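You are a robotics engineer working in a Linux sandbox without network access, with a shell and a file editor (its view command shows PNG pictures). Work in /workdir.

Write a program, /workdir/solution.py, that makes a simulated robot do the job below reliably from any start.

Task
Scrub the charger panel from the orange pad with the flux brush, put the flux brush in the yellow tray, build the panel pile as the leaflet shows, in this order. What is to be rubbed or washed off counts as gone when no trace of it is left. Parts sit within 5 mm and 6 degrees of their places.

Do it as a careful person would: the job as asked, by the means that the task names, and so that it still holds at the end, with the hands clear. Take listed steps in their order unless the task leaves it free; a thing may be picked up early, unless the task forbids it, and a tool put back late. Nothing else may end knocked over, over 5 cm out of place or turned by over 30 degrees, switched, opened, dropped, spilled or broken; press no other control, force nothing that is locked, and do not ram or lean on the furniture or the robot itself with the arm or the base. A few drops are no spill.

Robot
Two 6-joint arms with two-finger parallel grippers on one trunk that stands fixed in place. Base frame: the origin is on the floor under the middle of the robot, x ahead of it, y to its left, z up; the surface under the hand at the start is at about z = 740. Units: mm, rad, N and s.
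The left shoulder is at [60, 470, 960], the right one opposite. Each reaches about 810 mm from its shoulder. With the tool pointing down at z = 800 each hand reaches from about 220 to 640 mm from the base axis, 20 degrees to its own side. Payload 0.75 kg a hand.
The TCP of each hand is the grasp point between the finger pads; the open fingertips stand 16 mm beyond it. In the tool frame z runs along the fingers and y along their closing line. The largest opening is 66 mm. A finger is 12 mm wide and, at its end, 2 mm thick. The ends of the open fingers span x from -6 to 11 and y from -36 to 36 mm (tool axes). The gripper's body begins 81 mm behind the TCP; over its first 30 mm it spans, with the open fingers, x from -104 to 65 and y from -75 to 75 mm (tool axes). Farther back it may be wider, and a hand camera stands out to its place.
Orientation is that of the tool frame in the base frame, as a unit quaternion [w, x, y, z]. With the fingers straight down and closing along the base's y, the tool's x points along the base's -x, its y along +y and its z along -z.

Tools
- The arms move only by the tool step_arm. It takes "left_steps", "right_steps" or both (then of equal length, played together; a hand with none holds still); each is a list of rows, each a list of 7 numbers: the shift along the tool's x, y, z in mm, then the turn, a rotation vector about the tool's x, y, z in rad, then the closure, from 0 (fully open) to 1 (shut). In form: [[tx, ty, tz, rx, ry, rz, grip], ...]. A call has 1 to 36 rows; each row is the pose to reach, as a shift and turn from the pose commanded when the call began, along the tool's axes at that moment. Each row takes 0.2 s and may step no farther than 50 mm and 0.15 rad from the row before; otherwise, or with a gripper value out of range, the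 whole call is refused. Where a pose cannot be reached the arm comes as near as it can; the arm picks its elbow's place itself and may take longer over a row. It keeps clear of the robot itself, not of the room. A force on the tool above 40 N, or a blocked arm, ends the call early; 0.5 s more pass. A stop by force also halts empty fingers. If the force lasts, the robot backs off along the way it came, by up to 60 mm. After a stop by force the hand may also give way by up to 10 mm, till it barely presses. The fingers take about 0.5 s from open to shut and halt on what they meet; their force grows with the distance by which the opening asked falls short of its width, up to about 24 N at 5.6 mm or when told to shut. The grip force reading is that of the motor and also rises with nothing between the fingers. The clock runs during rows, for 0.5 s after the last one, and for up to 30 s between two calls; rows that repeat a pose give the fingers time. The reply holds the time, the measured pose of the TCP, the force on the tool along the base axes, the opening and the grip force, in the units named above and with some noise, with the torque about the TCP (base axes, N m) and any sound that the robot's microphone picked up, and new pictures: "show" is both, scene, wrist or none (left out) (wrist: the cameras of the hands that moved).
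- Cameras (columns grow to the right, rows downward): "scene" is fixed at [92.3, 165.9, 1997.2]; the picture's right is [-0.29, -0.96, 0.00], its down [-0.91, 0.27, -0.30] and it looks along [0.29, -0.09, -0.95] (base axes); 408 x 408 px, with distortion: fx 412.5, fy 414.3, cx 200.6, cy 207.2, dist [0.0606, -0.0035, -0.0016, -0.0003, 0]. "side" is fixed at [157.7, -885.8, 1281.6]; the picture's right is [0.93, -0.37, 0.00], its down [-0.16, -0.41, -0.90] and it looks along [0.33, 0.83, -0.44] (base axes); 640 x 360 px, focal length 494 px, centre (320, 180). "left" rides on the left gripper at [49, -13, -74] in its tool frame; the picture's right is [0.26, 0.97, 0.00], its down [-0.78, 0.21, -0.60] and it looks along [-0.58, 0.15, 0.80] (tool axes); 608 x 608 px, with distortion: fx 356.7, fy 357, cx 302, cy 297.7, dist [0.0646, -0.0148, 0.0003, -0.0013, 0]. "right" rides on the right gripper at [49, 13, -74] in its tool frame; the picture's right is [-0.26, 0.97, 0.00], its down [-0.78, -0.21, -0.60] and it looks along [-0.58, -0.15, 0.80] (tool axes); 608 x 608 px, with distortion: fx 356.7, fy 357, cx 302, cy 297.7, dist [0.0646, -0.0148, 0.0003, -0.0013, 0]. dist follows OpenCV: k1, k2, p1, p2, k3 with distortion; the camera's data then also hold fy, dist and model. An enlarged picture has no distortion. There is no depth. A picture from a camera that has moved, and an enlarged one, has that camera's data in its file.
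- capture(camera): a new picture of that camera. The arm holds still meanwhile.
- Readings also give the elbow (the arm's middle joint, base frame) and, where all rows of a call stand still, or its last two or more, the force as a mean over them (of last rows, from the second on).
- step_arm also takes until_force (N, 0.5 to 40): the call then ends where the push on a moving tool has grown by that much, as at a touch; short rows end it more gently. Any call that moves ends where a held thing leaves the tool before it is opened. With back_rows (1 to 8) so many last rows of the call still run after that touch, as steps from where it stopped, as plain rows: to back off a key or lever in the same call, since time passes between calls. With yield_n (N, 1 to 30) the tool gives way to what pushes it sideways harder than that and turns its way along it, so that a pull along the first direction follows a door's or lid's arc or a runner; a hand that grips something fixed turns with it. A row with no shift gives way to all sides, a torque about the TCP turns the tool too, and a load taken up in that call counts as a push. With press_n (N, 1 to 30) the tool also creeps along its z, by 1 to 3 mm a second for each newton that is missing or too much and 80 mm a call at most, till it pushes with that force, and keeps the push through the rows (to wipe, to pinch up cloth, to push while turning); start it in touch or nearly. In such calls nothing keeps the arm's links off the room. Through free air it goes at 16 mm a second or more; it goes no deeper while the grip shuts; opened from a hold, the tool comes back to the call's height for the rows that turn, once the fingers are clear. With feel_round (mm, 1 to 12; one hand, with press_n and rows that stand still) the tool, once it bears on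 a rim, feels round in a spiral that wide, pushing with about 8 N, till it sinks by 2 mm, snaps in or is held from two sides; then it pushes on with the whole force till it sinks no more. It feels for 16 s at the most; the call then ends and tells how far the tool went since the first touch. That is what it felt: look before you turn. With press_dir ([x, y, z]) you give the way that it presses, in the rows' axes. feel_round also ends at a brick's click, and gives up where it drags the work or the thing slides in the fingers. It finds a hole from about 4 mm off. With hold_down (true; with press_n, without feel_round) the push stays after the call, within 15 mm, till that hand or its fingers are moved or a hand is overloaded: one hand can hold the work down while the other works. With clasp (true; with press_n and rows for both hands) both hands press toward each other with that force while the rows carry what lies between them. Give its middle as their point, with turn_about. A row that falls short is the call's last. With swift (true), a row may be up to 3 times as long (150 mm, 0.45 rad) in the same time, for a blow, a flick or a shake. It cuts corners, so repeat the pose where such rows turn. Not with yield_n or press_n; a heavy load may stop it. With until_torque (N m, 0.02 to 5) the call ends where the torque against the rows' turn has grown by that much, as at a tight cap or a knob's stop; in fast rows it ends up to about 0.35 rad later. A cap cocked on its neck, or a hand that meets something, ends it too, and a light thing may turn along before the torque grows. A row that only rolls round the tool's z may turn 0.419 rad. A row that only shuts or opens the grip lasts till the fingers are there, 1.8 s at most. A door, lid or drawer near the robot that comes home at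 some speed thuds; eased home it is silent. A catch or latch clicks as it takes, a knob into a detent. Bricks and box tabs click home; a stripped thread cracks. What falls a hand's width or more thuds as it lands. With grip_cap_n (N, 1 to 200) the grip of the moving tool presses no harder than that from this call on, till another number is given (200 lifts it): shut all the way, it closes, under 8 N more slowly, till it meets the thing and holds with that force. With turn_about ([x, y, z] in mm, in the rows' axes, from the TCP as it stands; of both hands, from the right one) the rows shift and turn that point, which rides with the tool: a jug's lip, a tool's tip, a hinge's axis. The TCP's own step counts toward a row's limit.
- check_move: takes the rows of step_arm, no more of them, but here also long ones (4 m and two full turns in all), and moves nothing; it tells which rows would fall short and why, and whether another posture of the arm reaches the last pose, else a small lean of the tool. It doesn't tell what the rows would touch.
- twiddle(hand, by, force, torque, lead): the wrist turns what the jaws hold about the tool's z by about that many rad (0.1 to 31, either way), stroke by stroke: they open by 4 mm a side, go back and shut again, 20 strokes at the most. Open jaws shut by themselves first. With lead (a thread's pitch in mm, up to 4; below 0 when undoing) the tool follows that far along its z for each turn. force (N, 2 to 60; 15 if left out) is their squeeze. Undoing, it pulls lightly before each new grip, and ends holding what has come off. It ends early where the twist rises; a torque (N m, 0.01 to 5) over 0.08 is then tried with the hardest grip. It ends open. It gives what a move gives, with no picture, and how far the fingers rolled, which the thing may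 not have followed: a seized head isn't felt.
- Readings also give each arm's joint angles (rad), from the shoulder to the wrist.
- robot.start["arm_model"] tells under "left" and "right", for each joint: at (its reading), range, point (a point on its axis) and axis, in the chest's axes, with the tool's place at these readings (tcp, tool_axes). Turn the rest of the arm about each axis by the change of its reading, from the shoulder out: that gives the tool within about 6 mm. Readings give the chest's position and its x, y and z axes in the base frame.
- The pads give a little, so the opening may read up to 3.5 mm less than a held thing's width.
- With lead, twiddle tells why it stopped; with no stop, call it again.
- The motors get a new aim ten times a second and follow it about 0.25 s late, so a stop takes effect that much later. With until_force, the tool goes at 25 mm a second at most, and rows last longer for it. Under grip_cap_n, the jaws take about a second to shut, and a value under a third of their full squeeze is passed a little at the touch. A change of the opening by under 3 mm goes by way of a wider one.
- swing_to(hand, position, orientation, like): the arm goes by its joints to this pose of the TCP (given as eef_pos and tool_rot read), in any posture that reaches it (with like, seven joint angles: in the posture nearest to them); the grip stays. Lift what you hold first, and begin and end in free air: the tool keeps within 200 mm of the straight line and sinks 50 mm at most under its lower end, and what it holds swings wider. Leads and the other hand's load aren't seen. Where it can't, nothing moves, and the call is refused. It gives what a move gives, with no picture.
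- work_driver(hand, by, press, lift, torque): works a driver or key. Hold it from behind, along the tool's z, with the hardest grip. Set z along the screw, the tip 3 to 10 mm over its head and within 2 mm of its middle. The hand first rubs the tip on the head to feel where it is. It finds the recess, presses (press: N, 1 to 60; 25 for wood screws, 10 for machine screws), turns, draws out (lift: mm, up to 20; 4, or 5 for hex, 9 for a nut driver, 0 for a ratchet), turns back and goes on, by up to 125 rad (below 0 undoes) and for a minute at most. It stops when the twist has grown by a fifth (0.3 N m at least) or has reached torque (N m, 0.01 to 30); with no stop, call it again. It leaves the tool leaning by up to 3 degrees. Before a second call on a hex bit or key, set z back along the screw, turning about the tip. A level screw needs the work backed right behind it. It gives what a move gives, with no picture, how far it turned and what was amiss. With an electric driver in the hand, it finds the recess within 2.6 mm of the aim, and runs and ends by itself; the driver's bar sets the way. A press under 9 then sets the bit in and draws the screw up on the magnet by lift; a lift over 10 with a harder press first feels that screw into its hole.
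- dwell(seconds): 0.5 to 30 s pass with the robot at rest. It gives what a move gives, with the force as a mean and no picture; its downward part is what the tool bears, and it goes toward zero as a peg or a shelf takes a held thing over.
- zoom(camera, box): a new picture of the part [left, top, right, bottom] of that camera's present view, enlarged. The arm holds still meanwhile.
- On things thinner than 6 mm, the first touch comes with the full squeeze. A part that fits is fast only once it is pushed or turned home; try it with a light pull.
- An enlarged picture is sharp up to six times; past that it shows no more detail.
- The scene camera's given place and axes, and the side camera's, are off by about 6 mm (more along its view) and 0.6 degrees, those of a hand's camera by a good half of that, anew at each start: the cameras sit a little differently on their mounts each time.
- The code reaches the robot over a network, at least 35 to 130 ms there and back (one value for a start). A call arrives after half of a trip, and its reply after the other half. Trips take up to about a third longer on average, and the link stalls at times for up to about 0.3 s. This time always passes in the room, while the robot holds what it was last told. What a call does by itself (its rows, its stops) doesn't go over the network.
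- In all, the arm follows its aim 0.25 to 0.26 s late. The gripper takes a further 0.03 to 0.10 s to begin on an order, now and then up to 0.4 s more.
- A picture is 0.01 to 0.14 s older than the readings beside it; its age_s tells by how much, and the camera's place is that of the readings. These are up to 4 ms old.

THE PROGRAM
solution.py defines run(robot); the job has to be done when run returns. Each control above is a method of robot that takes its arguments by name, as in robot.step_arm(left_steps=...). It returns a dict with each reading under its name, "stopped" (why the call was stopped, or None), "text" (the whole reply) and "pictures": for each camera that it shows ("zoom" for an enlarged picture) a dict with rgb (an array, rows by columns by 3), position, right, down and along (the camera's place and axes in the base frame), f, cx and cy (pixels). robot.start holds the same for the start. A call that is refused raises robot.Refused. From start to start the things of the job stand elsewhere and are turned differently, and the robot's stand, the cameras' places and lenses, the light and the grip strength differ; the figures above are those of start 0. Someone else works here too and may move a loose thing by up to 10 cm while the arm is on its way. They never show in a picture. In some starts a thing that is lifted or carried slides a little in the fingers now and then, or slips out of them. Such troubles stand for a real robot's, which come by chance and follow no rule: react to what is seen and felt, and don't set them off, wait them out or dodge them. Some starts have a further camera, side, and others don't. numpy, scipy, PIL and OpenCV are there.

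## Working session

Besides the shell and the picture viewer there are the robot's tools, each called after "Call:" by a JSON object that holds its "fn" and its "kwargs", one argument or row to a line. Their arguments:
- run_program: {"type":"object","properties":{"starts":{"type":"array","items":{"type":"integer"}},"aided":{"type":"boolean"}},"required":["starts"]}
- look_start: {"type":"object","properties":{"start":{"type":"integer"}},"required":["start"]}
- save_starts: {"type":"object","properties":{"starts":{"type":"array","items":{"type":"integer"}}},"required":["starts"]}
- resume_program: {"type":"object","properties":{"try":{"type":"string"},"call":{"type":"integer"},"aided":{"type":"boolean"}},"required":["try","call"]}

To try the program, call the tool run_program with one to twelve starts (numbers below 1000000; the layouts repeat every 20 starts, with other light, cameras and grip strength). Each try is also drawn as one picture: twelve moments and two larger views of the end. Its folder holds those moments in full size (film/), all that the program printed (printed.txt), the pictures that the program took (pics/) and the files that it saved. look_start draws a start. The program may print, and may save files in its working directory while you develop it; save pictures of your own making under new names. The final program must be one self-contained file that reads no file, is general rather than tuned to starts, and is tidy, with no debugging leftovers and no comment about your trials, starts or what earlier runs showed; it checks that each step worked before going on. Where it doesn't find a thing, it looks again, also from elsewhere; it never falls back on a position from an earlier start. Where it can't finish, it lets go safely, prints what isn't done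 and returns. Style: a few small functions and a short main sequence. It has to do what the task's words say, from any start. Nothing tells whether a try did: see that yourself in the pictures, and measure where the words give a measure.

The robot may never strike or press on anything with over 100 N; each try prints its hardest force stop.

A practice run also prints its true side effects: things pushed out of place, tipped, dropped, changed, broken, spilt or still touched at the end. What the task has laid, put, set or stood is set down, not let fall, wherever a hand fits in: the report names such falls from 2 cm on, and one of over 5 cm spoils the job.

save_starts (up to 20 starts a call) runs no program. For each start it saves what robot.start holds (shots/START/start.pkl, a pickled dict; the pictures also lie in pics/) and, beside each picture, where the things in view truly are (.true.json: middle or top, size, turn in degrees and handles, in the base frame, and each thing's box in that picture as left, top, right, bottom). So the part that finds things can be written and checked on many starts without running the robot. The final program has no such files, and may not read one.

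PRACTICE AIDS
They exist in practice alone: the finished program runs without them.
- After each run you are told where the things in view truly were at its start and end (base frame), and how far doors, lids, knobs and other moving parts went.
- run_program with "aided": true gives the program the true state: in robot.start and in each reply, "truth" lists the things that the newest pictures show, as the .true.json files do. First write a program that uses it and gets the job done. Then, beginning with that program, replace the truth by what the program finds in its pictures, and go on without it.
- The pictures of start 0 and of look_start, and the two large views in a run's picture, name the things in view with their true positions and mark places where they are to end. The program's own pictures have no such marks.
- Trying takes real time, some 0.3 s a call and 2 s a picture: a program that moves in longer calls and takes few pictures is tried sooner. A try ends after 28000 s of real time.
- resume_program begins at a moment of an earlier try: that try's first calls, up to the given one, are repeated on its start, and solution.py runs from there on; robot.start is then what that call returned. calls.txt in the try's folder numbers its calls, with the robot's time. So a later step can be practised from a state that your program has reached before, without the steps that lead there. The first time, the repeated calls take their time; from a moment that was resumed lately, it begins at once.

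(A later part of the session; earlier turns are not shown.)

```bash
cd /workdir; cat src/g_plates.py
```

```text
# ---------------------------------------------------------------- plates pinched at an edge

IN_PINCH = spread((12, 12, 0.4), (0.3, 0.3, 6))


@dataclass
class Pinch:
    point: tuple         # where the fingers cross the edge, in the thing's frame
    inward: tuple        # the way from there into the plate
    span: float          # how far off the opposite support is
    sink: float          # how far below the laid plate the lower finger can go
    angle: float         # of the fingers, in the plate's plane
    side: int            # on which side of the plate the tool's y axis lies
    widths = (0.4, 6)

    def edge(self, T):
        """A frame on the edge of the plate lying at T: x into the plate, z up."""
        normal = T[:3, 2] * np.sign(T[2, 2])
        return axes(apply(T, self.point), normal, np.cross(normal, T[:3, :3] @ self.inward))

    @property
    def G(self):
        tips = np.add(self.point, np.multiply(self.inward, 14))
        return axes(tips, rot(UP * self.angle) @ self.inward, UP * self.side) @ pose((-2.5, 0, -16))


def hinged(span, tilt, drop=0.0):
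    """An edge's pose in its frame when the plate is tilted about its opposite support, which lies `drop` lower."""
    return pose((span, 0, -drop), (0, tilt, 0)) @ pose((-span, 0, drop))


def laying(pinch, G, goal, tilt, steep, height):
    """Tool poses that bring the far edge down first, then lower the near edge on the lower finger and draw out."""
    E = pinch.edge(goal)
    local = inv(E) @ goal @ G
    depth, way = apply(local, (2.5, 0, 16))[0], E[:3, 0]
    down = E @ hinged(pinch.span, tilt) @ local
    low, free = [E @ pose(tip, (0, steep, 0)) @ pose((-depth, 0, WIDE / 2)) @ local
                 for tip in ((min(depth, 14), 0, 3 - pinch.sink / 5), (min(depth, 14) / 2.5, 0, 3 - pinch.sink))]
    return [raised(down, height), down, low, free, pose(-16 * way + UP) @ free, pose(-33 * way + 45 * UP) @ free]


def best_laying(cell, arm, pinch, goal, blocks, least):
    """The flattest way to lay a plate at its goal that leaves the arm room, as (cost, tilt, steep)."""
    best, height, G = (np.inf, 0, 0), clear_height(cell, goal), pinch.G
    for tilt in np.arange(10, 51, 5) * DEG:
        above, down = laying(pinch, G, goal, tilt, tilt, height)[:2]
        first = room(arm, [above, down], blocks, opening=0, skip=3)
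        if first < 5:
            continue
        for steep in max(tilt, least) + np.arange(0, 25, 6) * DEG:
            low, *leaving = laying(pinch, G, goal, tilt, steep, height)[2:]
            gap = min(first, room(arm, [down, *between(down, low, 30, 0.2), *leaving], blocks, opening=WIDE, skip=4) + 4)
            if gap >= 5 and steep < tilt + 30 * DEG:
                best = min(best, ((tilt + steep) / DEG / 3 + 2 * max(14 - gap, 0), tilt, steep))
        if tilt / DEG / 1.5 > best[0]:
            break
    return best


def see_plate(cell, arm):
    """Where the scene camera shows the held plate, which may have turned in the fingers."""
    plate, hub = arm.held, pose(arm.tool[:3, 3])
    view, others, best = cell.close_up([plate], 30), neighbours(cell.things, [plate]), Fit(np.eye(4))
    for angle, reach in [(0, 14), (0, 38)] + [(angle, 14) for angle in (5, -5, 10, -10, 15, -15, 20, -20)]:
        turned = hub @ pose(turn=plate.T[:3, 2] * angle * DEG) @ inv(hub)
        found = fit(view, [plate], plate.T, IN_PINCH, others, turned, (reach, 12, 5, 3))
        best = found if found.good > best.good and distance(found.D @ plate.T, plate.T) < 45 else best
        if best.holds(7, 0.87):
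            break
    DEBUG(view, plate, best)
    return best


def aim_plate(cell, arm, poses):
    """Correct how the plate lies in the fingers, and after a large correction look once more."""
    for _ in range(3):
        check_hold(cell, arm)
        found = see_plate(cell, arm)
        if not found.holds(7):
            return
        correction, arm.held.T = travelled(arm.held, found.D), found.D @ arm.held.T
        arm.in_hand = inv(arm.tool) @ arm.held.T
        if correction < 6:
            return
        arm.glide(poses()[0], pace=0.3, within=1.5)


def caught(cell, arm, T):
    """Whether the held sheet is not where the tool pose T should have brought it, as when a corner rests on a post."""
    found, sheet = see_plate(cell, arm), arm.held
    seen = replace(sheet, T=found.D @ sheet.T)
    SAY('caught?', found.good, found.visible, travelled(seen, T @ arm.in_hand @ inv(seen.T)), arm.width, arm.reading('grip_width'))
    return not found.holds(7, 0.7) or travelled(seen, T @ arm.in_hand @ inv(seen.T)) > 6


def lay(cell, arm, pinch, goal, tilt, steep):
    """Bring the plate's far edge down, anew if it catches on the way, then lower the near edge and draw the fingers out."""
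    def poses():
        return laying(pinch, inv(arm.in_hand), goal, tilt, steep, clear_height(cell, goal))

    arm.travel(poses()[0])
    for retries in (2, 1, 0):
        aim_plate(cell, arm, poses)
        check_below(cell, arm, goal[:3, 3])
        above, down, low, free, out, away = poses()
        arm.glide(raised(above, -12), pace=0.3, within=1.0)
        NOTE('above', arm, raised(above, -12))
        for T in between(raised(above, -12), raised(down, 1), 22):
            arm.glide(T, pace=0.15)
            NOTE('down', arm, T)
        check_hold(cell, arm)
        if not retries or arm.held.kind == 'panel' or not caught(cell, arm, down):
            break
        arm.glide(above, pace=0.2)
    arm.held.T, arm.held = goal, None
    way = between(down, low, 4, 0.02)
    arm.glide(*way, openings=np.minimum(np.linspace(4, 1.3 * WIDE, len(way)), WIDE), pace=0.2)
    NOTE('low', arm, low)
    SNAP(cell, arm)
    arm.glide(free, pace=0.1)
    NOTE('free', arm, free)
    held_up = arm.tool[2, 3] - free[2, 3]
    arm.glide(raised(out, held_up * (held_up > 4.5)), pace=0.2)
    arm.glide(away, pace=0.4)


LIFT_OPENINGS = np.linspace(36, 6, 7)


def panel_pinches():
    """The places on a panel's edges where a finger fits in between the parts, with their costs."""
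    long_edges = [(-43, ((-7.5, 0), (-3, -20), (-12.5, 20), (-2, -38), (-15, 38))), (43, ((7, 0), (3, -20), (9.5, 20), (-2, -40), (10, 40)))]
    sites = [((x + step, y), (0, -np.sign(y)), 86, angle) for y, ways in long_edges for x, angle in ways for step in (0, -40, 40)]
    sites += [((80, -32), (-1, 0), 160, angle) for angle in (0, -20, 20, -40)] + [((-80, 32), (1, 0), 160, angle) for angle in (0, -20, -40)]
    return [(np.hypot(*point) / 5 + abs(angle) / 4, Pinch((*point, BOARD / 2), (*inward, 0), span, 0, angle * DEG, side))
            for point, inward, span, angle in sites for side in (1, -1)]


def sheet_pinches(sheet, edges=((0, 1), (0, -1), (1, 0), (-1, 0))):
    """Places on a sheet's edges, with their costs. The posts cannot hold the cover back, so under it the finger sinks clear before it draws out."""
    sink = 11 if sheet.kind == 'cover' else 2
    return [(abs(along) / 10 + abs(angle) * 10, Pinch((100 * x + along * y, 93 * y + along * x, 0), (-x, -y, 0), 180 if x else 172, sink, angle, side))
            for x, y in edges for along in (-5, 5, -10, 10, -30, 30, -50, 50) for angle in np.array([0, -20, 20, -38, 38]) * DEG for side in (1, -1)]


def lifting(plate, pinch, tilt):
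    """Tool poses that put the lower finger under the edge, then raise that edge about the far support till the plate lies along it."""
    E = pinch.edge(plate.T)
    local = inv(E) @ plate.T @ pinch.G
    edges = [hinged(pinch.span - 9, angle, 15)[:3, 3] for angle in np.linspace(0, tilt, len(LIFT_OPENINGS))]
    slack = np.linspace(4.5 if plate.kind == 'panel' else 9, -1, len(edges))
    poses = [E @ pose(edge, (0, tilt, 0)) @ pose((0, 0, opening / 2 - gap)) @ local for edge, opening, gap in zip(edges, LIFT_OPENINGS, slack)]
    return [backed(poses[0], 28)] + poses


def lift_options(cell, plate, pinches):
    """The ways to pick up a plate by an edge that has room for a finger under it, best first, as (cost, arm, pinch, tilt)."""
    options = []
    for arm in cell.arms:
        blocks = cell.blocks(arm, [plate])
        for cost, pinch in pinches:
            if gaps(level(apply(pinch.edge(plate.T), [(0, 0, -5), (8, 0, -9)]), 3)[None], blocks)[0] < 0:
                continue
            ways = []
            for tilt in np.arange(0 if plate.fallen else 30, 56, 5) * DEG:
                poses = lifting(plate, pinch, tilt)
                gap = room(arm, poses + [raised(poses[-1], clear_height(cell, plate.T))], blocks, opening=LIFT_OPENINGS[0], skip=4)
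                if gap > 4:
                    ways.append((cost + tilt / DEG / 2 + 2 * max(12 - gap, 0), arm, pinch, tilt))
            options += sorted(ways, key=lambda way: way[0])[:1]
    return sorted(options, key=lambda option: option[0])


def lift_by_edge(cell, arm, plate, pinch, tilt):
    approach(cell, arm, plate, lifting(plate, pinch, tilt)[0], LIFT_OPENINGS[0])
    arm.glide(lifting(plate, pinch, tilt)[0], within=2.5)
    look(cell, arm, plate)
    _, under, *rising = lifting(plate, pinch, tilt)
    arm.glide(backed(under, 18), pace=0.2, within=1.0)
    arm.glide(under, pace=0.15)
    NOTE('under', arm, under)
    SNAP(cell, arm)
    arm.glide(*rising, openings=LIFT_OPENINGS[1:], pace=0.15)
    NOTE('risen', arm, rising[-1])
    SNAP(cell, arm)
    grasp(arm, plate, pinch)
    arm.in_hand = inv(pinch.G)
    arm.glide(raised(arm.tool, clear_height(cell, arm.came_from)), pace=0.25)
    SNAP(cell, arm)
    check_hold(cell, arm)


# ---------------------------------------------------------------- sheets

SHEET_OPENING = 26.0


def sheet_goals(T):
    """The poses in which a sheet lies the same as at T."""
    return [T @ pose(turn=turn) for turn in np.vstack([np.zeros(3), np.eye(3) * np.pi])]


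def drawing_out(sheet, pinch):
    """Tool poses from above the standing sheet to the pinch, and up out of the rack."""
    return [sheet.T @ pose((0, way, 0)) @ pinch.G for way in (37, 0, 58)]


def draw_options(cell, sheet):
    """The ways to draw a sheet out of the rack, as (cost, arm, pinch, None)."""
    for arm in cell.arms:
        blocks = cell.blocks(arm, [sheet])
        for cost, pinch in sheet_pinches(sheet, [(0, 1)]):
            yield cost + 2 * max(8 - room(arm, drawing_out(sheet, pinch), blocks, opening=SHEET_OPENING), 0), arm, pinch, None


def draw_out(cell, arm, sheet, pinch):
    arm.travel(raised(drawing_out(sheet, pinch)[0], 25), opening=SHEET_OPENING)
    look(cell, arm, sheet)
    above, at, up = drawing_out(sheet, pinch)
    arm.glide(above, within=2)
    arm.glide(at, pace=0.25, within=2)
    NOTE('at sheet', arm, at)
    grasp(arm, sheet, pinch)
    arm.glide(up, pace=0.2)
    check_hold(cell, arm)


def snag_cost(cell, pinch, goal):
    """A cost for a lower finger that comes down near a tall part of the panels under the sheet, which it would drag along."""
    tall = np.vstack([apply(panel.T, [mark for mark in panel.model.marks if mark[2] > 12]) for panel in cell.pile[-2:]])
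    return 4 * max(0, 19 - np.linalg.norm((tall - apply(pinch.edge(goal), (10, 0, 0)))[:, :2], axis=1).min())


def plan_sheet(cell, sheet, goal):
    """The best way to bring a sheet to its goal, out of the rack or from where it has fallen."""
    best = [200]
    options = draw_options(cell, sheet) if in_rack(cell, sheet) else lift_options(cell, sheet, sheet_pinches(sheet))
    for (cost, arm, pinch, lift), T in itertools.product(options, sheet_goals(goal)):
        cost += snag_cost(cell, pinch, T)
        if cost + 12 < best[0]:
            more, tilt, steep = best_laying(cell, arm, pinch, T, cell.blocks(arm, [sheet]), 22 * DEG)
            best = min(best, [cost + more, arm, pinch, lift, T, tilt, steep], key=lambda plan: plan[0])
    if len(best) == 1:
        raise Trouble(f'no way to bring the {sheet.kind} to the carrier')
    return best[1:]


def move_sheet(cell, sheet, goal):
    arm, pinch, lift, goal, tilt, steep = plan_sheet(cell, sheet, goal)
    SAY(arm.hand, pinch, lift, tilt / DEG, steep / DEG)
    if lift is None:
        draw_out(cell, arm, sheet, pinch)
    else:
        lift_by_edge(cell, arm, sheet, pinch, lift)
    lay(cell, arm, pinch, goal, tilt, steep)
    arm.park()
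```

```bash
cd /workdir; cat src/j_main.py
```

```text
# ---------------------------------------------------------------- the job

def prepare(cell):
    for arm in cell.arms:
        stow(arm)
    calibrate(cell, survey(cell))


def last_look(cell):
    refresh(cell)
    build(cell, 9)
    put_brush_away(cell)


def forget(arm):
    """What has slipped out of the fingers is first looked for where it was taken."""
    if arm.held:
        arm.held.T, arm.held.fallen, arm.held = arm.came_from, True, None


def withdraw(arm):
    """Take the hand out of its work and out of the picture, with whatever it still holds well."""
    if np.abs(arm.q - PARKED).max() < 0.15:
        return
    if holding(arm):
        way = [raised(arm.tool, height) for height in (60, 30)]
    else:
        forget(arm)
        arm.grip(min(WIDE, max(arm.opening, arm.reading('grip_width') + 8)))
        way = [backed(arm.tool, length) for length in (35, 20)]
    for T in [T for T in way if inverse(arm.hand, T, SLACK) is not None][:1]:
        arm.glide(T, pace=0.2)
    arm.park()


def put_down(cell, arm):
    """Set what the hand holds back where it came from; lay a pinched plate flat in the next best place."""
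    if isinstance(arm.hold, Hold):
        arm = by_the_neck(cell, arm) if arm.held.kind == 'brush' else arm
        carry(cell, arm, arm.came_from)
        return set_down(cell, arm, arm.came_from)
    is_panel, blocks = arm.held.kind == 'panel', cell.blocks(arm, [arm.held])
    for goal in free_spots(cell, arm.held) if is_panel else sorted(sheet_goals(next_place(cell)[1]), key=partial(snag_cost, cell, arm.hold)):
        cost, tilt, steep = best_laying(cell, arm, arm.hold, goal, blocks, (30 if is_panel else 22) * DEG)
        if cost < np.inf:
            return lay(cell, arm, arm.hold, goal, tilt, steep)
    raise Trouble(f'no place to lay the {arm.held.kind} down')


def recover(cell):
    """Look at everything anew, and end with empty hands out of the way."""
    for arm in sorted(cell.arms, key=holding):
        withdraw(arm)
    try:
        if cell.calibrated:
            refresh(cell)
    finally:
        for arm in cell.arms:
            if holding(arm):
                put_down(cell, arm)
            forget(arm)
        for arm in cell.arms:
            arm.park()


def persist(cell, step, tries=5):
    """Do a step, and begin it again after a trouble; tells whether it got done."""
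    for attempt in range(tries + 1):
        try:
            if attempt:
                recover(cell)
            else:
                cell.earlier = cell.overview()
            if attempt < tries:
                step(cell)
                return True
        except (Trouble, ValueError, cv2.error) as trouble:
            print(f'Trouble: {trouble}.')
    return False


def run(robot):
    cell = Cell(robot)
    steps = [(prepare, 'finding the things'), (scrub, 'scrubbing the panel'), (put_brush_away, 'putting the brush in the tray')]
    steps += [(partial(build, count=count), f'laying the {parts}') for count, parts in (
        (2, 'lowest panels'), (3, 'first separator'), (5, 'middle panels'), (6, 'second separator'), (8, 'top panels'), (9, 'cover'))]
    steps.append((last_look, 'checking that all has stayed in its place'))
    for number, (step, _) in enumerate(steps):
        STEP(cell, number)
        if not persist(cell, step):
            return print('Not done:', '; '.join(name for _, name in steps[number:]))
    print('The panel is scrubbed, the brush lies in the tray and the pile is built.')
```

```bash
cd /workdir; cat src/i_pile.py src/f_panels.py
```

```text
# ---------------------------------------------------------------- the pile

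def leaflet():
    """The parts of the pile from the bottom up, each with its pose in the carrier; the panels keep 1 mm farther out, clear of each other."""
    floor = FLOOR
    for sheet in ('separator', 'separator', 'cover'):
        yield 'panel', pose((0, 46, floor))
        yield 'panel', pose((0, -46, floor))
        yield sheet, pose((0, 0, floor + LAYER + THICK[sheet] / 2))
        floor += LAYER + THICK[sheet]


def next_place(cell, further=0):
    """The kind of the pile's next part, or of a later one, and its pose."""
    kind, local = list(leaflet())[len(cell.pile) + further]
    return kind, cell.one('carrier').T @ local


def plan_turning(cell, panel, target):
    """The best way to lay a panel parts up on a free spot by its edge, if possible where it can go on to the target."""
    options, plans = lift_options(cell, panel, panel_pinches())[:24], []
    for spot in itertools.islice(free_spots(cell, panel), 250 if options else 0):
        onward = None
        for cost, arm, pinch, lift in options:
            more, tilt, steep = best_laying(cell, arm, pinch, spot, cell.blocks(arm, [panel]), 30 * DEG)
            if more < np.inf:
                onward = onward or min(best_hold(cell, panel, hold_costs(cell, panel, spot) + target)[0], 80)
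                plans.append((cost + more + onward, onward < 80, arm, pinch, lift, spot, tilt, steep))
        if sum(plan[1] for plan in plans) > 12:
            break
    return min(plans, key=lambda plan: plan[0])[2:] if plans else None


def turn_over(cell, panel, arm, pinch, lift, spot, tilt, steep):
    SAY('turn', arm.hand, pinch, lift / DEG, twist(spot), tilt / DEG, steep / DEG)
    lift_by_edge(cell, arm, panel, pinch, lift)
    lay(cell, arm, pinch, spot, tilt, steep)
    arm.park()
    if not follow_up(cell, [panel]):
        raise Trouble('the panel does not lie where it was laid')


def hooks(carrier):
    """Ways to hook the shut fingers into a corner post, as (tool pose, outward direction, lean)."""
    for corner, lean, side in itertools.product(rect(0, 0, 162, 148), np.array([0, 10, 20]) * DEG, (1, -1)):
        way = carrier.T[:3, :2] @ corner / np.linalg.norm(corner)
        yield axes(apply(carrier.T, (*corner, 72)), -UP - way * np.tan(lean), way * side) @ pose((-2.5, 0, 4)), way, lean


def pull_nearer(cell, carrier):
    """Draw the carrier about 3 cm toward a shoulder, if possible where nothing lies in its way."""
    load, plans = [thing for thing in cell.all('carrier', *RESTING) if in_carrier(cell, thing)], []
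    back, half = cell.blocks(without=load)
    for arm, (T, way, lean) in itertools.product(cell.arms, hooks(carrier)):
        pulled = apply(carrier.T, carrier.shell(12)) + 40 * way
        gap = min(room(arm, [raised(T, 40), raised(T, 20), T], cell.blocks(arm), opening=0),
                  room(arm, [T, pose(52 * way) @ T], cell.blocks(arm, load), opening=0))
        cost = np.linalg.norm(pulled.mean(0) - links(arm.hand, arm.q)[0]) + lean * 30 + 2 * max(8 - gap, 0)
        if gap > 1.5:
            plans.append((cost + 50 * (gaps(level(pulled, 0)[None], (back[1:], half[1:]))[0] < 3), arm, T, way))
    if not plans:
        raise Trouble('the carrier is out of reach')
    _, arm, T, way = min(plans, key=lambda plan: plan[0])
    SAY('pull', arm.hand, twist(T), way)
    arm.travel(raised(T, 45), within=2, opening=0)
    check_below(cell, arm, carrier.T[:3, 3])
    arm.glide(T, pace=0.25)
    NOTE('hooked', arm, T)
    arm.glide(pose(52 * way) @ T, pace=0.12)
    NOTE('pulled', arm, pose(52 * way) @ T)
    shift(load, pose(25 * way))
    arm.glide(pose(32 * way) @ T, pose(32 * way) @ raised(T, 45), pace=0.25)
    arm.park()
    refresh(cell)


def stack(cell, panel, arm, hold, goal):
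    """Lay a panel in its place; if it has just missed that place, aim off against a third of the miss."""
    miss = (panel.T - goal)[:3, 3] * (1, 1, 0)
    panel.aim_off = np.clip(panel.aim_off - miss / 3, -2.5, 2.5) * (np.linalg.norm(miss) < 7)
    SAY('aim off', panel.aim_off)
    move(cell, panel, arm, hold, pose(panel.aim_off) @ goal)


def choose(cell, loose, goals):
    """The next thing to do to fill the first open place with a loose panel, as (function, panel, further arguments).
    First comes a panel that lies on others or off its place in the carrier, last the scrubbed one.
    Two that are both off their places in the carrier each go to the nearer one."""
    def nearest(panel):
        return min(goals, key=lambda goal: distance(panel.T, goal))

    astray = [p for p in loose if in_carrier(cell, p) or p.fallen]
    astray = sorted(astray, key=lambda p: 10 * apply(p.T, p.shell())[:, 2].max() + distance(p.T, nearest(p)))[-1:]
    goal = nearest(astray[0]) if sum(in_carrier(cell, p) for p in loose) > 1 else goals[0]
    across = raised(goal, 20) @ pose((0, -2 * apply(inv(cell.one('carrier').T), goal[:3, 3])[1], 0))
    face_up, plans = [panel for panel in astray or loose if panel.T[2, 2] > 0], []
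    hiding = hiding_costs(cell, loose[0], goal)
    for panel in face_up:
        start = hold_costs(cell, panel, panel.T)
        cost, arm, hold = best_hold(cell, panel, start + hold_costs(cell, panel, goal) + hiding)
        plans.append((cost + 15 * np.isfinite(start + hold_costs(cell, panel, across)).any(), panel, arm, hold, goal))
    if plans and min(plan[0] for plan in plans) < np.inf:
        return stack, *min(plans, key=lambda plan: plan[0])[1:]
    target = hold_costs(cell, (astray or loose)[0], goal) + hiding
    if np.isinf(target).all() and goal[0, 3] > 560:
        return pull_nearer, cell.one('carrier')
    for panel in face_up:
        if plan := plan_hop(cell, panel, target):
            return move, panel, *plan[1:]
    for panel in sorted([panel for panel in astray or loose if panel.fallen or panel not in face_up], key=lambda p: -distance(p.T, cell.one('pad').T)):
        if plan := plan_turning(cell, panel, target):
            return turn_over, panel, *plan
    raise Trouble('no way to bring a panel to the carrier')


def in_carrier(cell, thing):
    return distance(thing.T, cell.one('carrier').T) < 130


def in_place(thing, goal, within):
    offs = [twist(inv(T) @ thing.T) for T in ([goal] if thing.kind == 'panel' else sheet_goals(goal))]
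    return any(np.linalg.norm(off[:3]) < within and np.linalg.norm(off[3:]) < 2 * DEG for off in offs)


def lies_well(cell, panel, goal, slack):
    """Whether a panel lies in its place, 1 mm inward of the goal, and in its own half of the carrier."""
    back = inv(cell.one('carrier').T)
    side = np.sign((back @ goal)[1, 3])
    return in_place(panel, goal @ pose((0, -side, 0)), 3.2 + slack) and (side * apply(back @ panel.T, panel.shell())[:, 1]).min() > -slack


def look_into_carrier(cell):
    """See from above where the carrier is, and the parts on top of the pile."""
    carrier = cell.one('carrier')
    view = cell.close_up([carrier])
    for things in [[carrier] + cell.pile] + [[part] for part in cell.but(cell.pile) if part.kind in RESTING and in_carrier(cell, part)]:
        if not follow_up(cell, things, view):
            raise Trouble(f'the {things[0].kind} is not where it was')
        SAY('off', things[0].kind, twist(inv(carrier.T) @ things[0].T) / spread(1, 1))
    TRUE(cell)


def add_panels(cell):
    """Lay two panels side by side; one that lies off its place is taken up and laid again."""
    for turn in range(10):
        loose, places = [panel for panel in cell.all('panel') if panel not in cell.pile], [next_place(cell, k)[1] for k in (0, 1)]
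        laid = [next((panel for panel in loose if lies_well(cell, panel, T, min(turn, 5) / 10)), None) for T in places]
        if all(laid):
            return cell.pile.extend(laid)
        action, thing, *arguments = choose(cell, [p for p in loose if p not in laid], [T for T, p in zip(places, laid) if not p])
        SAY('next', action.__name__, twist(thing.T).round(1), [a.hand if isinstance(a, Arm) else round(a.cost) if isinstance(a, Hold) else '' for a in arguments])
        action(cell, thing, *arguments)
        look_into_carrier(cell)
    raise Trouble('the panels do not lie in their places')


def add_sheet(cell):
    """Lay the next sheet; one that lies off its place is taken up and laid again."""
    kind, goal = next_place(cell)
    sheet = min([sheet for sheet in cell.all(kind) if sheet not in cell.pile], key=lambda sheet: (not sheet.fallen, distance(sheet.T, goal)))
    if not in_place(sheet, goal, 4.5):
        move_sheet(cell, sheet, goal)
    look_into_carrier(cell)
    sheet.fallen = not in_place(sheet, next_place(cell)[1], 4.5)
    if sheet.fallen:
        raise Trouble(f'the {kind} does not lie in its place')
    cell.pile.append(sheet)


def build(cell, count):
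    """Add to the pile till it has so many parts."""
    while len(cell.pile) < count:
        (add_sheet if len(cell.pile) % 3 else add_panels)(cell)


# ---------------------------------------------------------------- taking and setting down

NEAR = spread((15, 15, 3), (0.7, 0.7, 8))
SLENDER = spread((15, 15, 0.3), (0.2, 0.2, 8))
IN_RACK = spread((3, 3, 1), (0.5, 0.5, 1))
ASKEW = spread((3, 3, 15), (6, 6, 4))
IN_HAND = spread((5, 3, 5), (3, 9, 3))


@dataclass
class Hold:
    G: np.ndarray        # the tool's pose in the thing's frame
    opening: float
    widths: tuple        # the least and the most that the shut fingers may read
    cost: float


def room(arm, poses, blocks, **how):
    """The least gap on the way through these tool poses; far below zero where the arm cannot follow them."""
    path = []
    for T in poses:
        path.append(inverse(arm.hand, T))
        if path[-1] is None or np.abs(path[-1] - path[-min(2, len(path))]).max() > 1.1:
            return -1000.0
    spare = np.minimum(path - LOW, HIGH - path) * [20, 80, 32, 20, 60, 20]
    return min(arm.clearance(path, blocks, **how).min(), 5 + spare.min())


def backed(T, way):
    return T @ pose((0, 0, -way))


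def clear_height(cell, T):
    """How far a thing at T has to be raised to be free of the carrier's posts, or of its neighbours."""
    near = distance(cell.one('carrier').T, T) < 130 + 200 * slope(T)
    return max(35.0, near * (BENCH + 95 - T[2, 3])) + 50 * slope(T)


def look(cell, arm, thing):
    """Correct a thing's pose from a picture of the hand's camera; a lying sheet is seen too nearly edge on for that."""
    if thing.kind in THICK and not in_rack(cell, thing):
        return
    view = cell.hand_view(arm, thing)
    sigma = ASKEW if thing.fallen else {'brush': SLENDER, 'panel': NEAR}.get(thing.kind, IN_RACK)
    for reaches in ((12, 5, 3), (30, 14, 6, 3)):
        found = track(cell, view, [thing], sigma, reaches)
        if found.holds(min(8, len(thing.model.marks) // 6), 0.55) and travelled(thing, found.D) < 20:
            return shift([thing], found.D)
    raise Trouble(f'the {thing.kind} is not where it was')


def measure_held(cell, arm, view, frame, sigma):
    """Correct how the held thing lies in the fingers, if the picture shows it well; sigma is its freedom in the frame."""
    thing = arm.held
    for reaches in ((14, 5, 3), (38, 14, 6, 3)):
        found = fit(view, [thing], frame, sigma, neighbours(cell.things, [thing]), reaches=reaches)
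        DEBUG(view, thing, found)
        if found.holds(7, 0.6) and distance(found.D @ thing.T, thing.T) < 25:
            thing.T = found.D @ thing.T
            arm.in_hand = inv(arm.tool) @ thing.T
            return


def approach(cell, arm, thing, T, opening):
    """Bring the hand to where it sees the thing and has a straight way on to T, and look."""
    blocks = cell.blocks(arm, [thing])
    options = [backed(T, 75), raised(backed(T, 45), 25), raised(T, 60), backed(T, 40), raised(T, 25)]
    arm.travel(next((V for V in options if room(arm, [V, *between(V, T, 20)], blocks, opening=opening, skip=3) > 4), T), opening=opening)
    look(cell, arm, thing)


def grasp(arm, thing, hold):
    arm.width = arm.grip(0)
    SAY('width', arm.width)
    if not hold.widths[0] <= arm.width <= hold.widths[1]:
        raise Trouble(f'the fingers missed the {thing.kind}')
    arm.held, arm.hold, arm.in_hand, arm.came_from = thing, hold, inv(arm.tool) @ thing.T, thing.T
    thing.fallen = False


def holding(arm):
    return arm.held is not None and arm.reading('grip_width') > 0.45 * arm.width


def check_hold(cell, arm):
    """Feel that the thing is still in the fingers and, for a panel held from above, see how it lies in them."""
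    if not holding(arm):
        raise Trouble(f'the {arm.held.kind} has slipped out of the fingers')
    if arm.held.kind == 'panel' and isinstance(arm.hold, Hold):
        measure_held(cell, arm, cell.hand_view(arm, arm.held), backed(arm.tool, -10), IN_HAND)


def check_below(cell, arm, point, kinds=('carrier', 'tray', 'pad')):
    """Make sure that what the hand has come to was not moved meanwhile, as far as that can be seen.
    A doubt that a clear look has already laid to rest is not raised again."""
    thing, in_sight = min(cell.all(*kinds), key=lambda thing: np.linalg.norm(thing.T[:3, 3] - point)), 0
    if np.linalg.norm(thing.T[:3, 3] - point) > 110:
        return
    for picture, sigma in ((lambda: cell.close_up([thing]), ON_BENCH), (lambda: cell.hand_view(arm, thing), NEAR)):
        found = track(cell, picture(), [thing], sigma, (10, 4, 3))
        if found.holds(5) and travelled(thing, found.D) < 7:
            return
        in_sight = max(in_sight, found.visible)
    if in_sight > 10 and (thing.doubted is None or distance(thing.doubted, thing.T) > 3):
        thing.doubted = thing.T
        raise Trouble(f'the {thing.kind} is not where it was')


def land(arm, T):
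    """Go the last bit down to T: once more if friction holds the hand back, and easing off if it bears on something."""
    arm.glide(T, pace=0.12)
    NOTE('landed', arm, T)
    lag, push = arm.tool[2, 3] - T[2, 3], arm.reading('force')[2]
    if lag > 1 and push > 13:
        arm.glide(raised(T, lag + 0.5), pace=0.12)
    elif lag > 2 and push < 8:
        arm.settle(inverse(arm.hand, T, SLACK), 2, 1)
    NOTE('   then', arm, T)
    return arm.tool[2, 3] - T[2, 3]


def take(cell, arm, thing, hold):
    """Take a thing from above and lift it clear."""
    approach(cell, arm, thing, thing.off_its_face(18) @ hold.G, hold.opening)
    arm.glide(thing.off_its_face(18) @ hold.G, within=2.5)
    look(cell, arm, thing)
    T = thing.T @ hold.G
    arm.glide(thing.off_its_face(13) @ hold.G, pace=0.2, within=1.2)
    if land(arm, T) > 7:
        raise Trouble(f'the fingers did not get down beside the {thing.kind}')
    grasp(arm, thing, hold)
    arm.glide(raised(T, clear_height(cell, thing.T)), pace=0.25)
    check_hold(cell, arm)


def carry(cell, arm, goal):
    """Bring the held thing over its goal."""
    arm.travel(raised(goal, clear_height(cell, goal)) @ inv(arm.in_hand))
    check_below(cell, arm, goal[:3, 3])
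    check_hold(cell, arm)


def set_down(cell, arm, goal, within=0.9):
    """Lower the held thing and let go; on the way, the scene camera corrects a panel's aim."""
    height = clear_height(cell, goal)
    for top, bottom, accuracy, pace in ((height, 22, 2.5 * within, 0.3), (22, 6, within, 0.15)):
        if arm.held.kind == 'panel':
            measure_held(cell, arm, cell.close_up([arm.held]), arm.held.T, spread((6, 6, 0.1), (0.05, 0.05, 1)))
        T = goal @ inv(arm.in_hand)
        arm.glide(raised(T, top), raised(T, bottom), pace=pace, within=accuracy)
    NOTE('over goal', arm, raised(T, 6))
    land(arm, T)
    arm.held.T, arm.held = goal, None
    arm.grip(arm.width + 8)
    arm.glide(raised(T, 14), pace=0.12)
    arm.glide(raised(T, height), pace=0.4)


def panel_holds():
    """The ways to hold a panel by one of its transformers, the tool leaning about its closing line."""
    holds = []
    for x, (closing, middle, opening, widths, cost), sign, lean in itertools.product(
            (-60, -20, 20, 60), (((1, 0, 0), (5.3, -8), 34, (16, 26), 0), ((0, 1, 0), (4, -7), 25, (12, 19), 8)), (1, -1),
            np.array([0, 12, -12, 24, -24, 32, -32, 39, -39, 46, -46]) * DEG):
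        z = rot(np.multiply(closing, lean)) @ -UP
        tips = np.array([x + middle[0], middle[1], 5.5 + 6 * abs(np.sin(lean))]) + z * [5, 5, 0]
        G = axes(tips, z, np.multiply(closing, sign)) @ pose((-2.5, 0, -16))
        holds.append(Hold(G, opening, widths, cost + 25 * lean ** 2 + abs(x) / 10))
    return holds


def neck_holds(up):
    """Holds on the slanted neck of the brush from above, the tool leaning about its closing line."""
    holds, across = [], np.array([0.56, 0.83, 0])
    for lean, side in itertools.product(np.array([0, 10, 20, 30, -8, -16, -24]) * DEG, (1, -1)):
        z = rot(-across * lean * up) @ (-UP * up)
        tips = np.array([7, -2, 0]) + z * (5.3 - 6 * np.sin(abs(lean))) / np.cos(lean)
        holds.append(Hold(axes(tips, z, across * side) @ pose((-2.5, 0, -16)), 30, (6, 16), abs(lean) * 10))
    return holds


HOLDS = {('panel', True): panel_holds(), ('brush', True): neck_holds(1), ('brush', False): neck_holds(-1)}


def holds(thing):
    return HOLDS[thing.kind, thing.kind == 'panel' or thing.T[2, 2] > 0]


def hold_costs(cell, thing, T):
    """For each arm and each hold, how cramped it is to take or set down the thing at T."""
    rooms, height = [], clear_height(cell, T)
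    for arm in cell.arms:
        blocks = cell.blocks(arm, [thing])
        rooms.append([room(arm, [raised(T @ hold.G, h) for h in (0, height / 2, height)], blocks, opening=hold.opening, skip=3)
                      for hold in holds(thing)])
    return np.where(np.array(rooms) > 3, 2 * np.maximum(12 - np.array(rooms), 0), np.inf)


def hiding_costs(cell, panel, T):
    """For each arm and each hold, a cost for hiding the panel at T from the scene camera."""
    def in_sight(arm, q):
        balls = arm.balls(q, 20)[0]
        return np.sum(np.all(np.linalg.norm(np.cross(balls[:, None, :3] - eye, rays), axis=-1) > balls[:, 3:] + 12, axis=0))

    eye = cell.scene_camera(cell.scene_error)[:3, 3]
    rays = apply(T, panel.model.marks) - eye
    rays /= np.linalg.norm(rays, axis=1, keepdims=True)
    return np.array([[0 if (q := inverse(arm.hand, T @ hold.G)) is None else max(0, 20 - in_sight(arm, q))
                      for hold in holds(panel)] for arm in cell.arms])


def best_hold(cell, thing, costs):
    """The least cost, and the arm and hold that it belongs to."""
    costs = costs + [hold.cost for hold in holds(thing)]
    arm, hold = np.unravel_index(costs.argmin(), costs.shape)
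    return costs.min(), cell.arms[arm], holds(thing)[hold]


def free_spots(cell, thing):
    """Poses on the pad or the bench where the thing lies clear of everything, those between the arms first."""
    pad, shell = cell.one('pad'), thing.shell(20)
    lying = RESTING[thing.kind][int(thing.kind == 'brush' and thing.T[2, 2] < 0)]
    on_pad = [pad.T @ flat(0, 0, yaw, PAD) for yaw in (0, np.pi) if thing.kind == 'panel']
    on_bench = [flat(x, y, yaw * DEG) @ lying for x in range(240, 660, 30) for y in range(-450, 420, 30) for yaw in range(0, 360, 30)
                if cv2.pointPolygonTest(cell.area, (x, y), True) > 30]
    for poses, without in ((on_pad, [thing, pad]), (sorted(on_bench, key=lambda T: abs(T[1, 3]) + T[0, 3] / 3), [thing])):
        back, half = cell.blocks(without=without)
        for T in poses:
            if gaps(level(apply(T, shell), 0)[None], (back[1:], half[1:]))[0] > 14 and all(
                    cv2.pointPolygonTest(cell.area, point, True) > -15 for point in apply(T, thing.shell(200))[:, :2].tolist()):
                yield T


def plan_hop(cell, thing, target):
    """The best move, as (cost, arm, hold, spot), to a free spot from which the thing can go on at the target's costs.
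    Next best is a spot that brings it within reach of an arm that can serve the target."""
    start, plans = hold_costs(cell, thing, thing.T), []
    target = np.minimum(target, np.where(np.isinf(start).all(1), target.min(1) + 200, np.inf)[:, None])
    for spot in itertools.islice(free_spots(cell, thing), 300 if np.isfinite(start).any() else 0):
        costs = hold_costs(cell, thing, spot)
        cost, arm, hold = best_hold(cell, thing, start + costs)
        cost += best_hold(cell, thing, costs + target)[0]
        plans += [(cost, arm, hold, spot)] if cost < np.inf else []
        if sum(plan[0] < 200 for plan in plans) > 12:
            break
    return min(plans, key=lambda plan: plan[0], default=None)


def move(cell, thing, arm, hold, goal):
    take(cell, arm, thing, hold)
    carry(cell, arm, goal)
    set_down(cell, arm, goal)
    arm.park()
```

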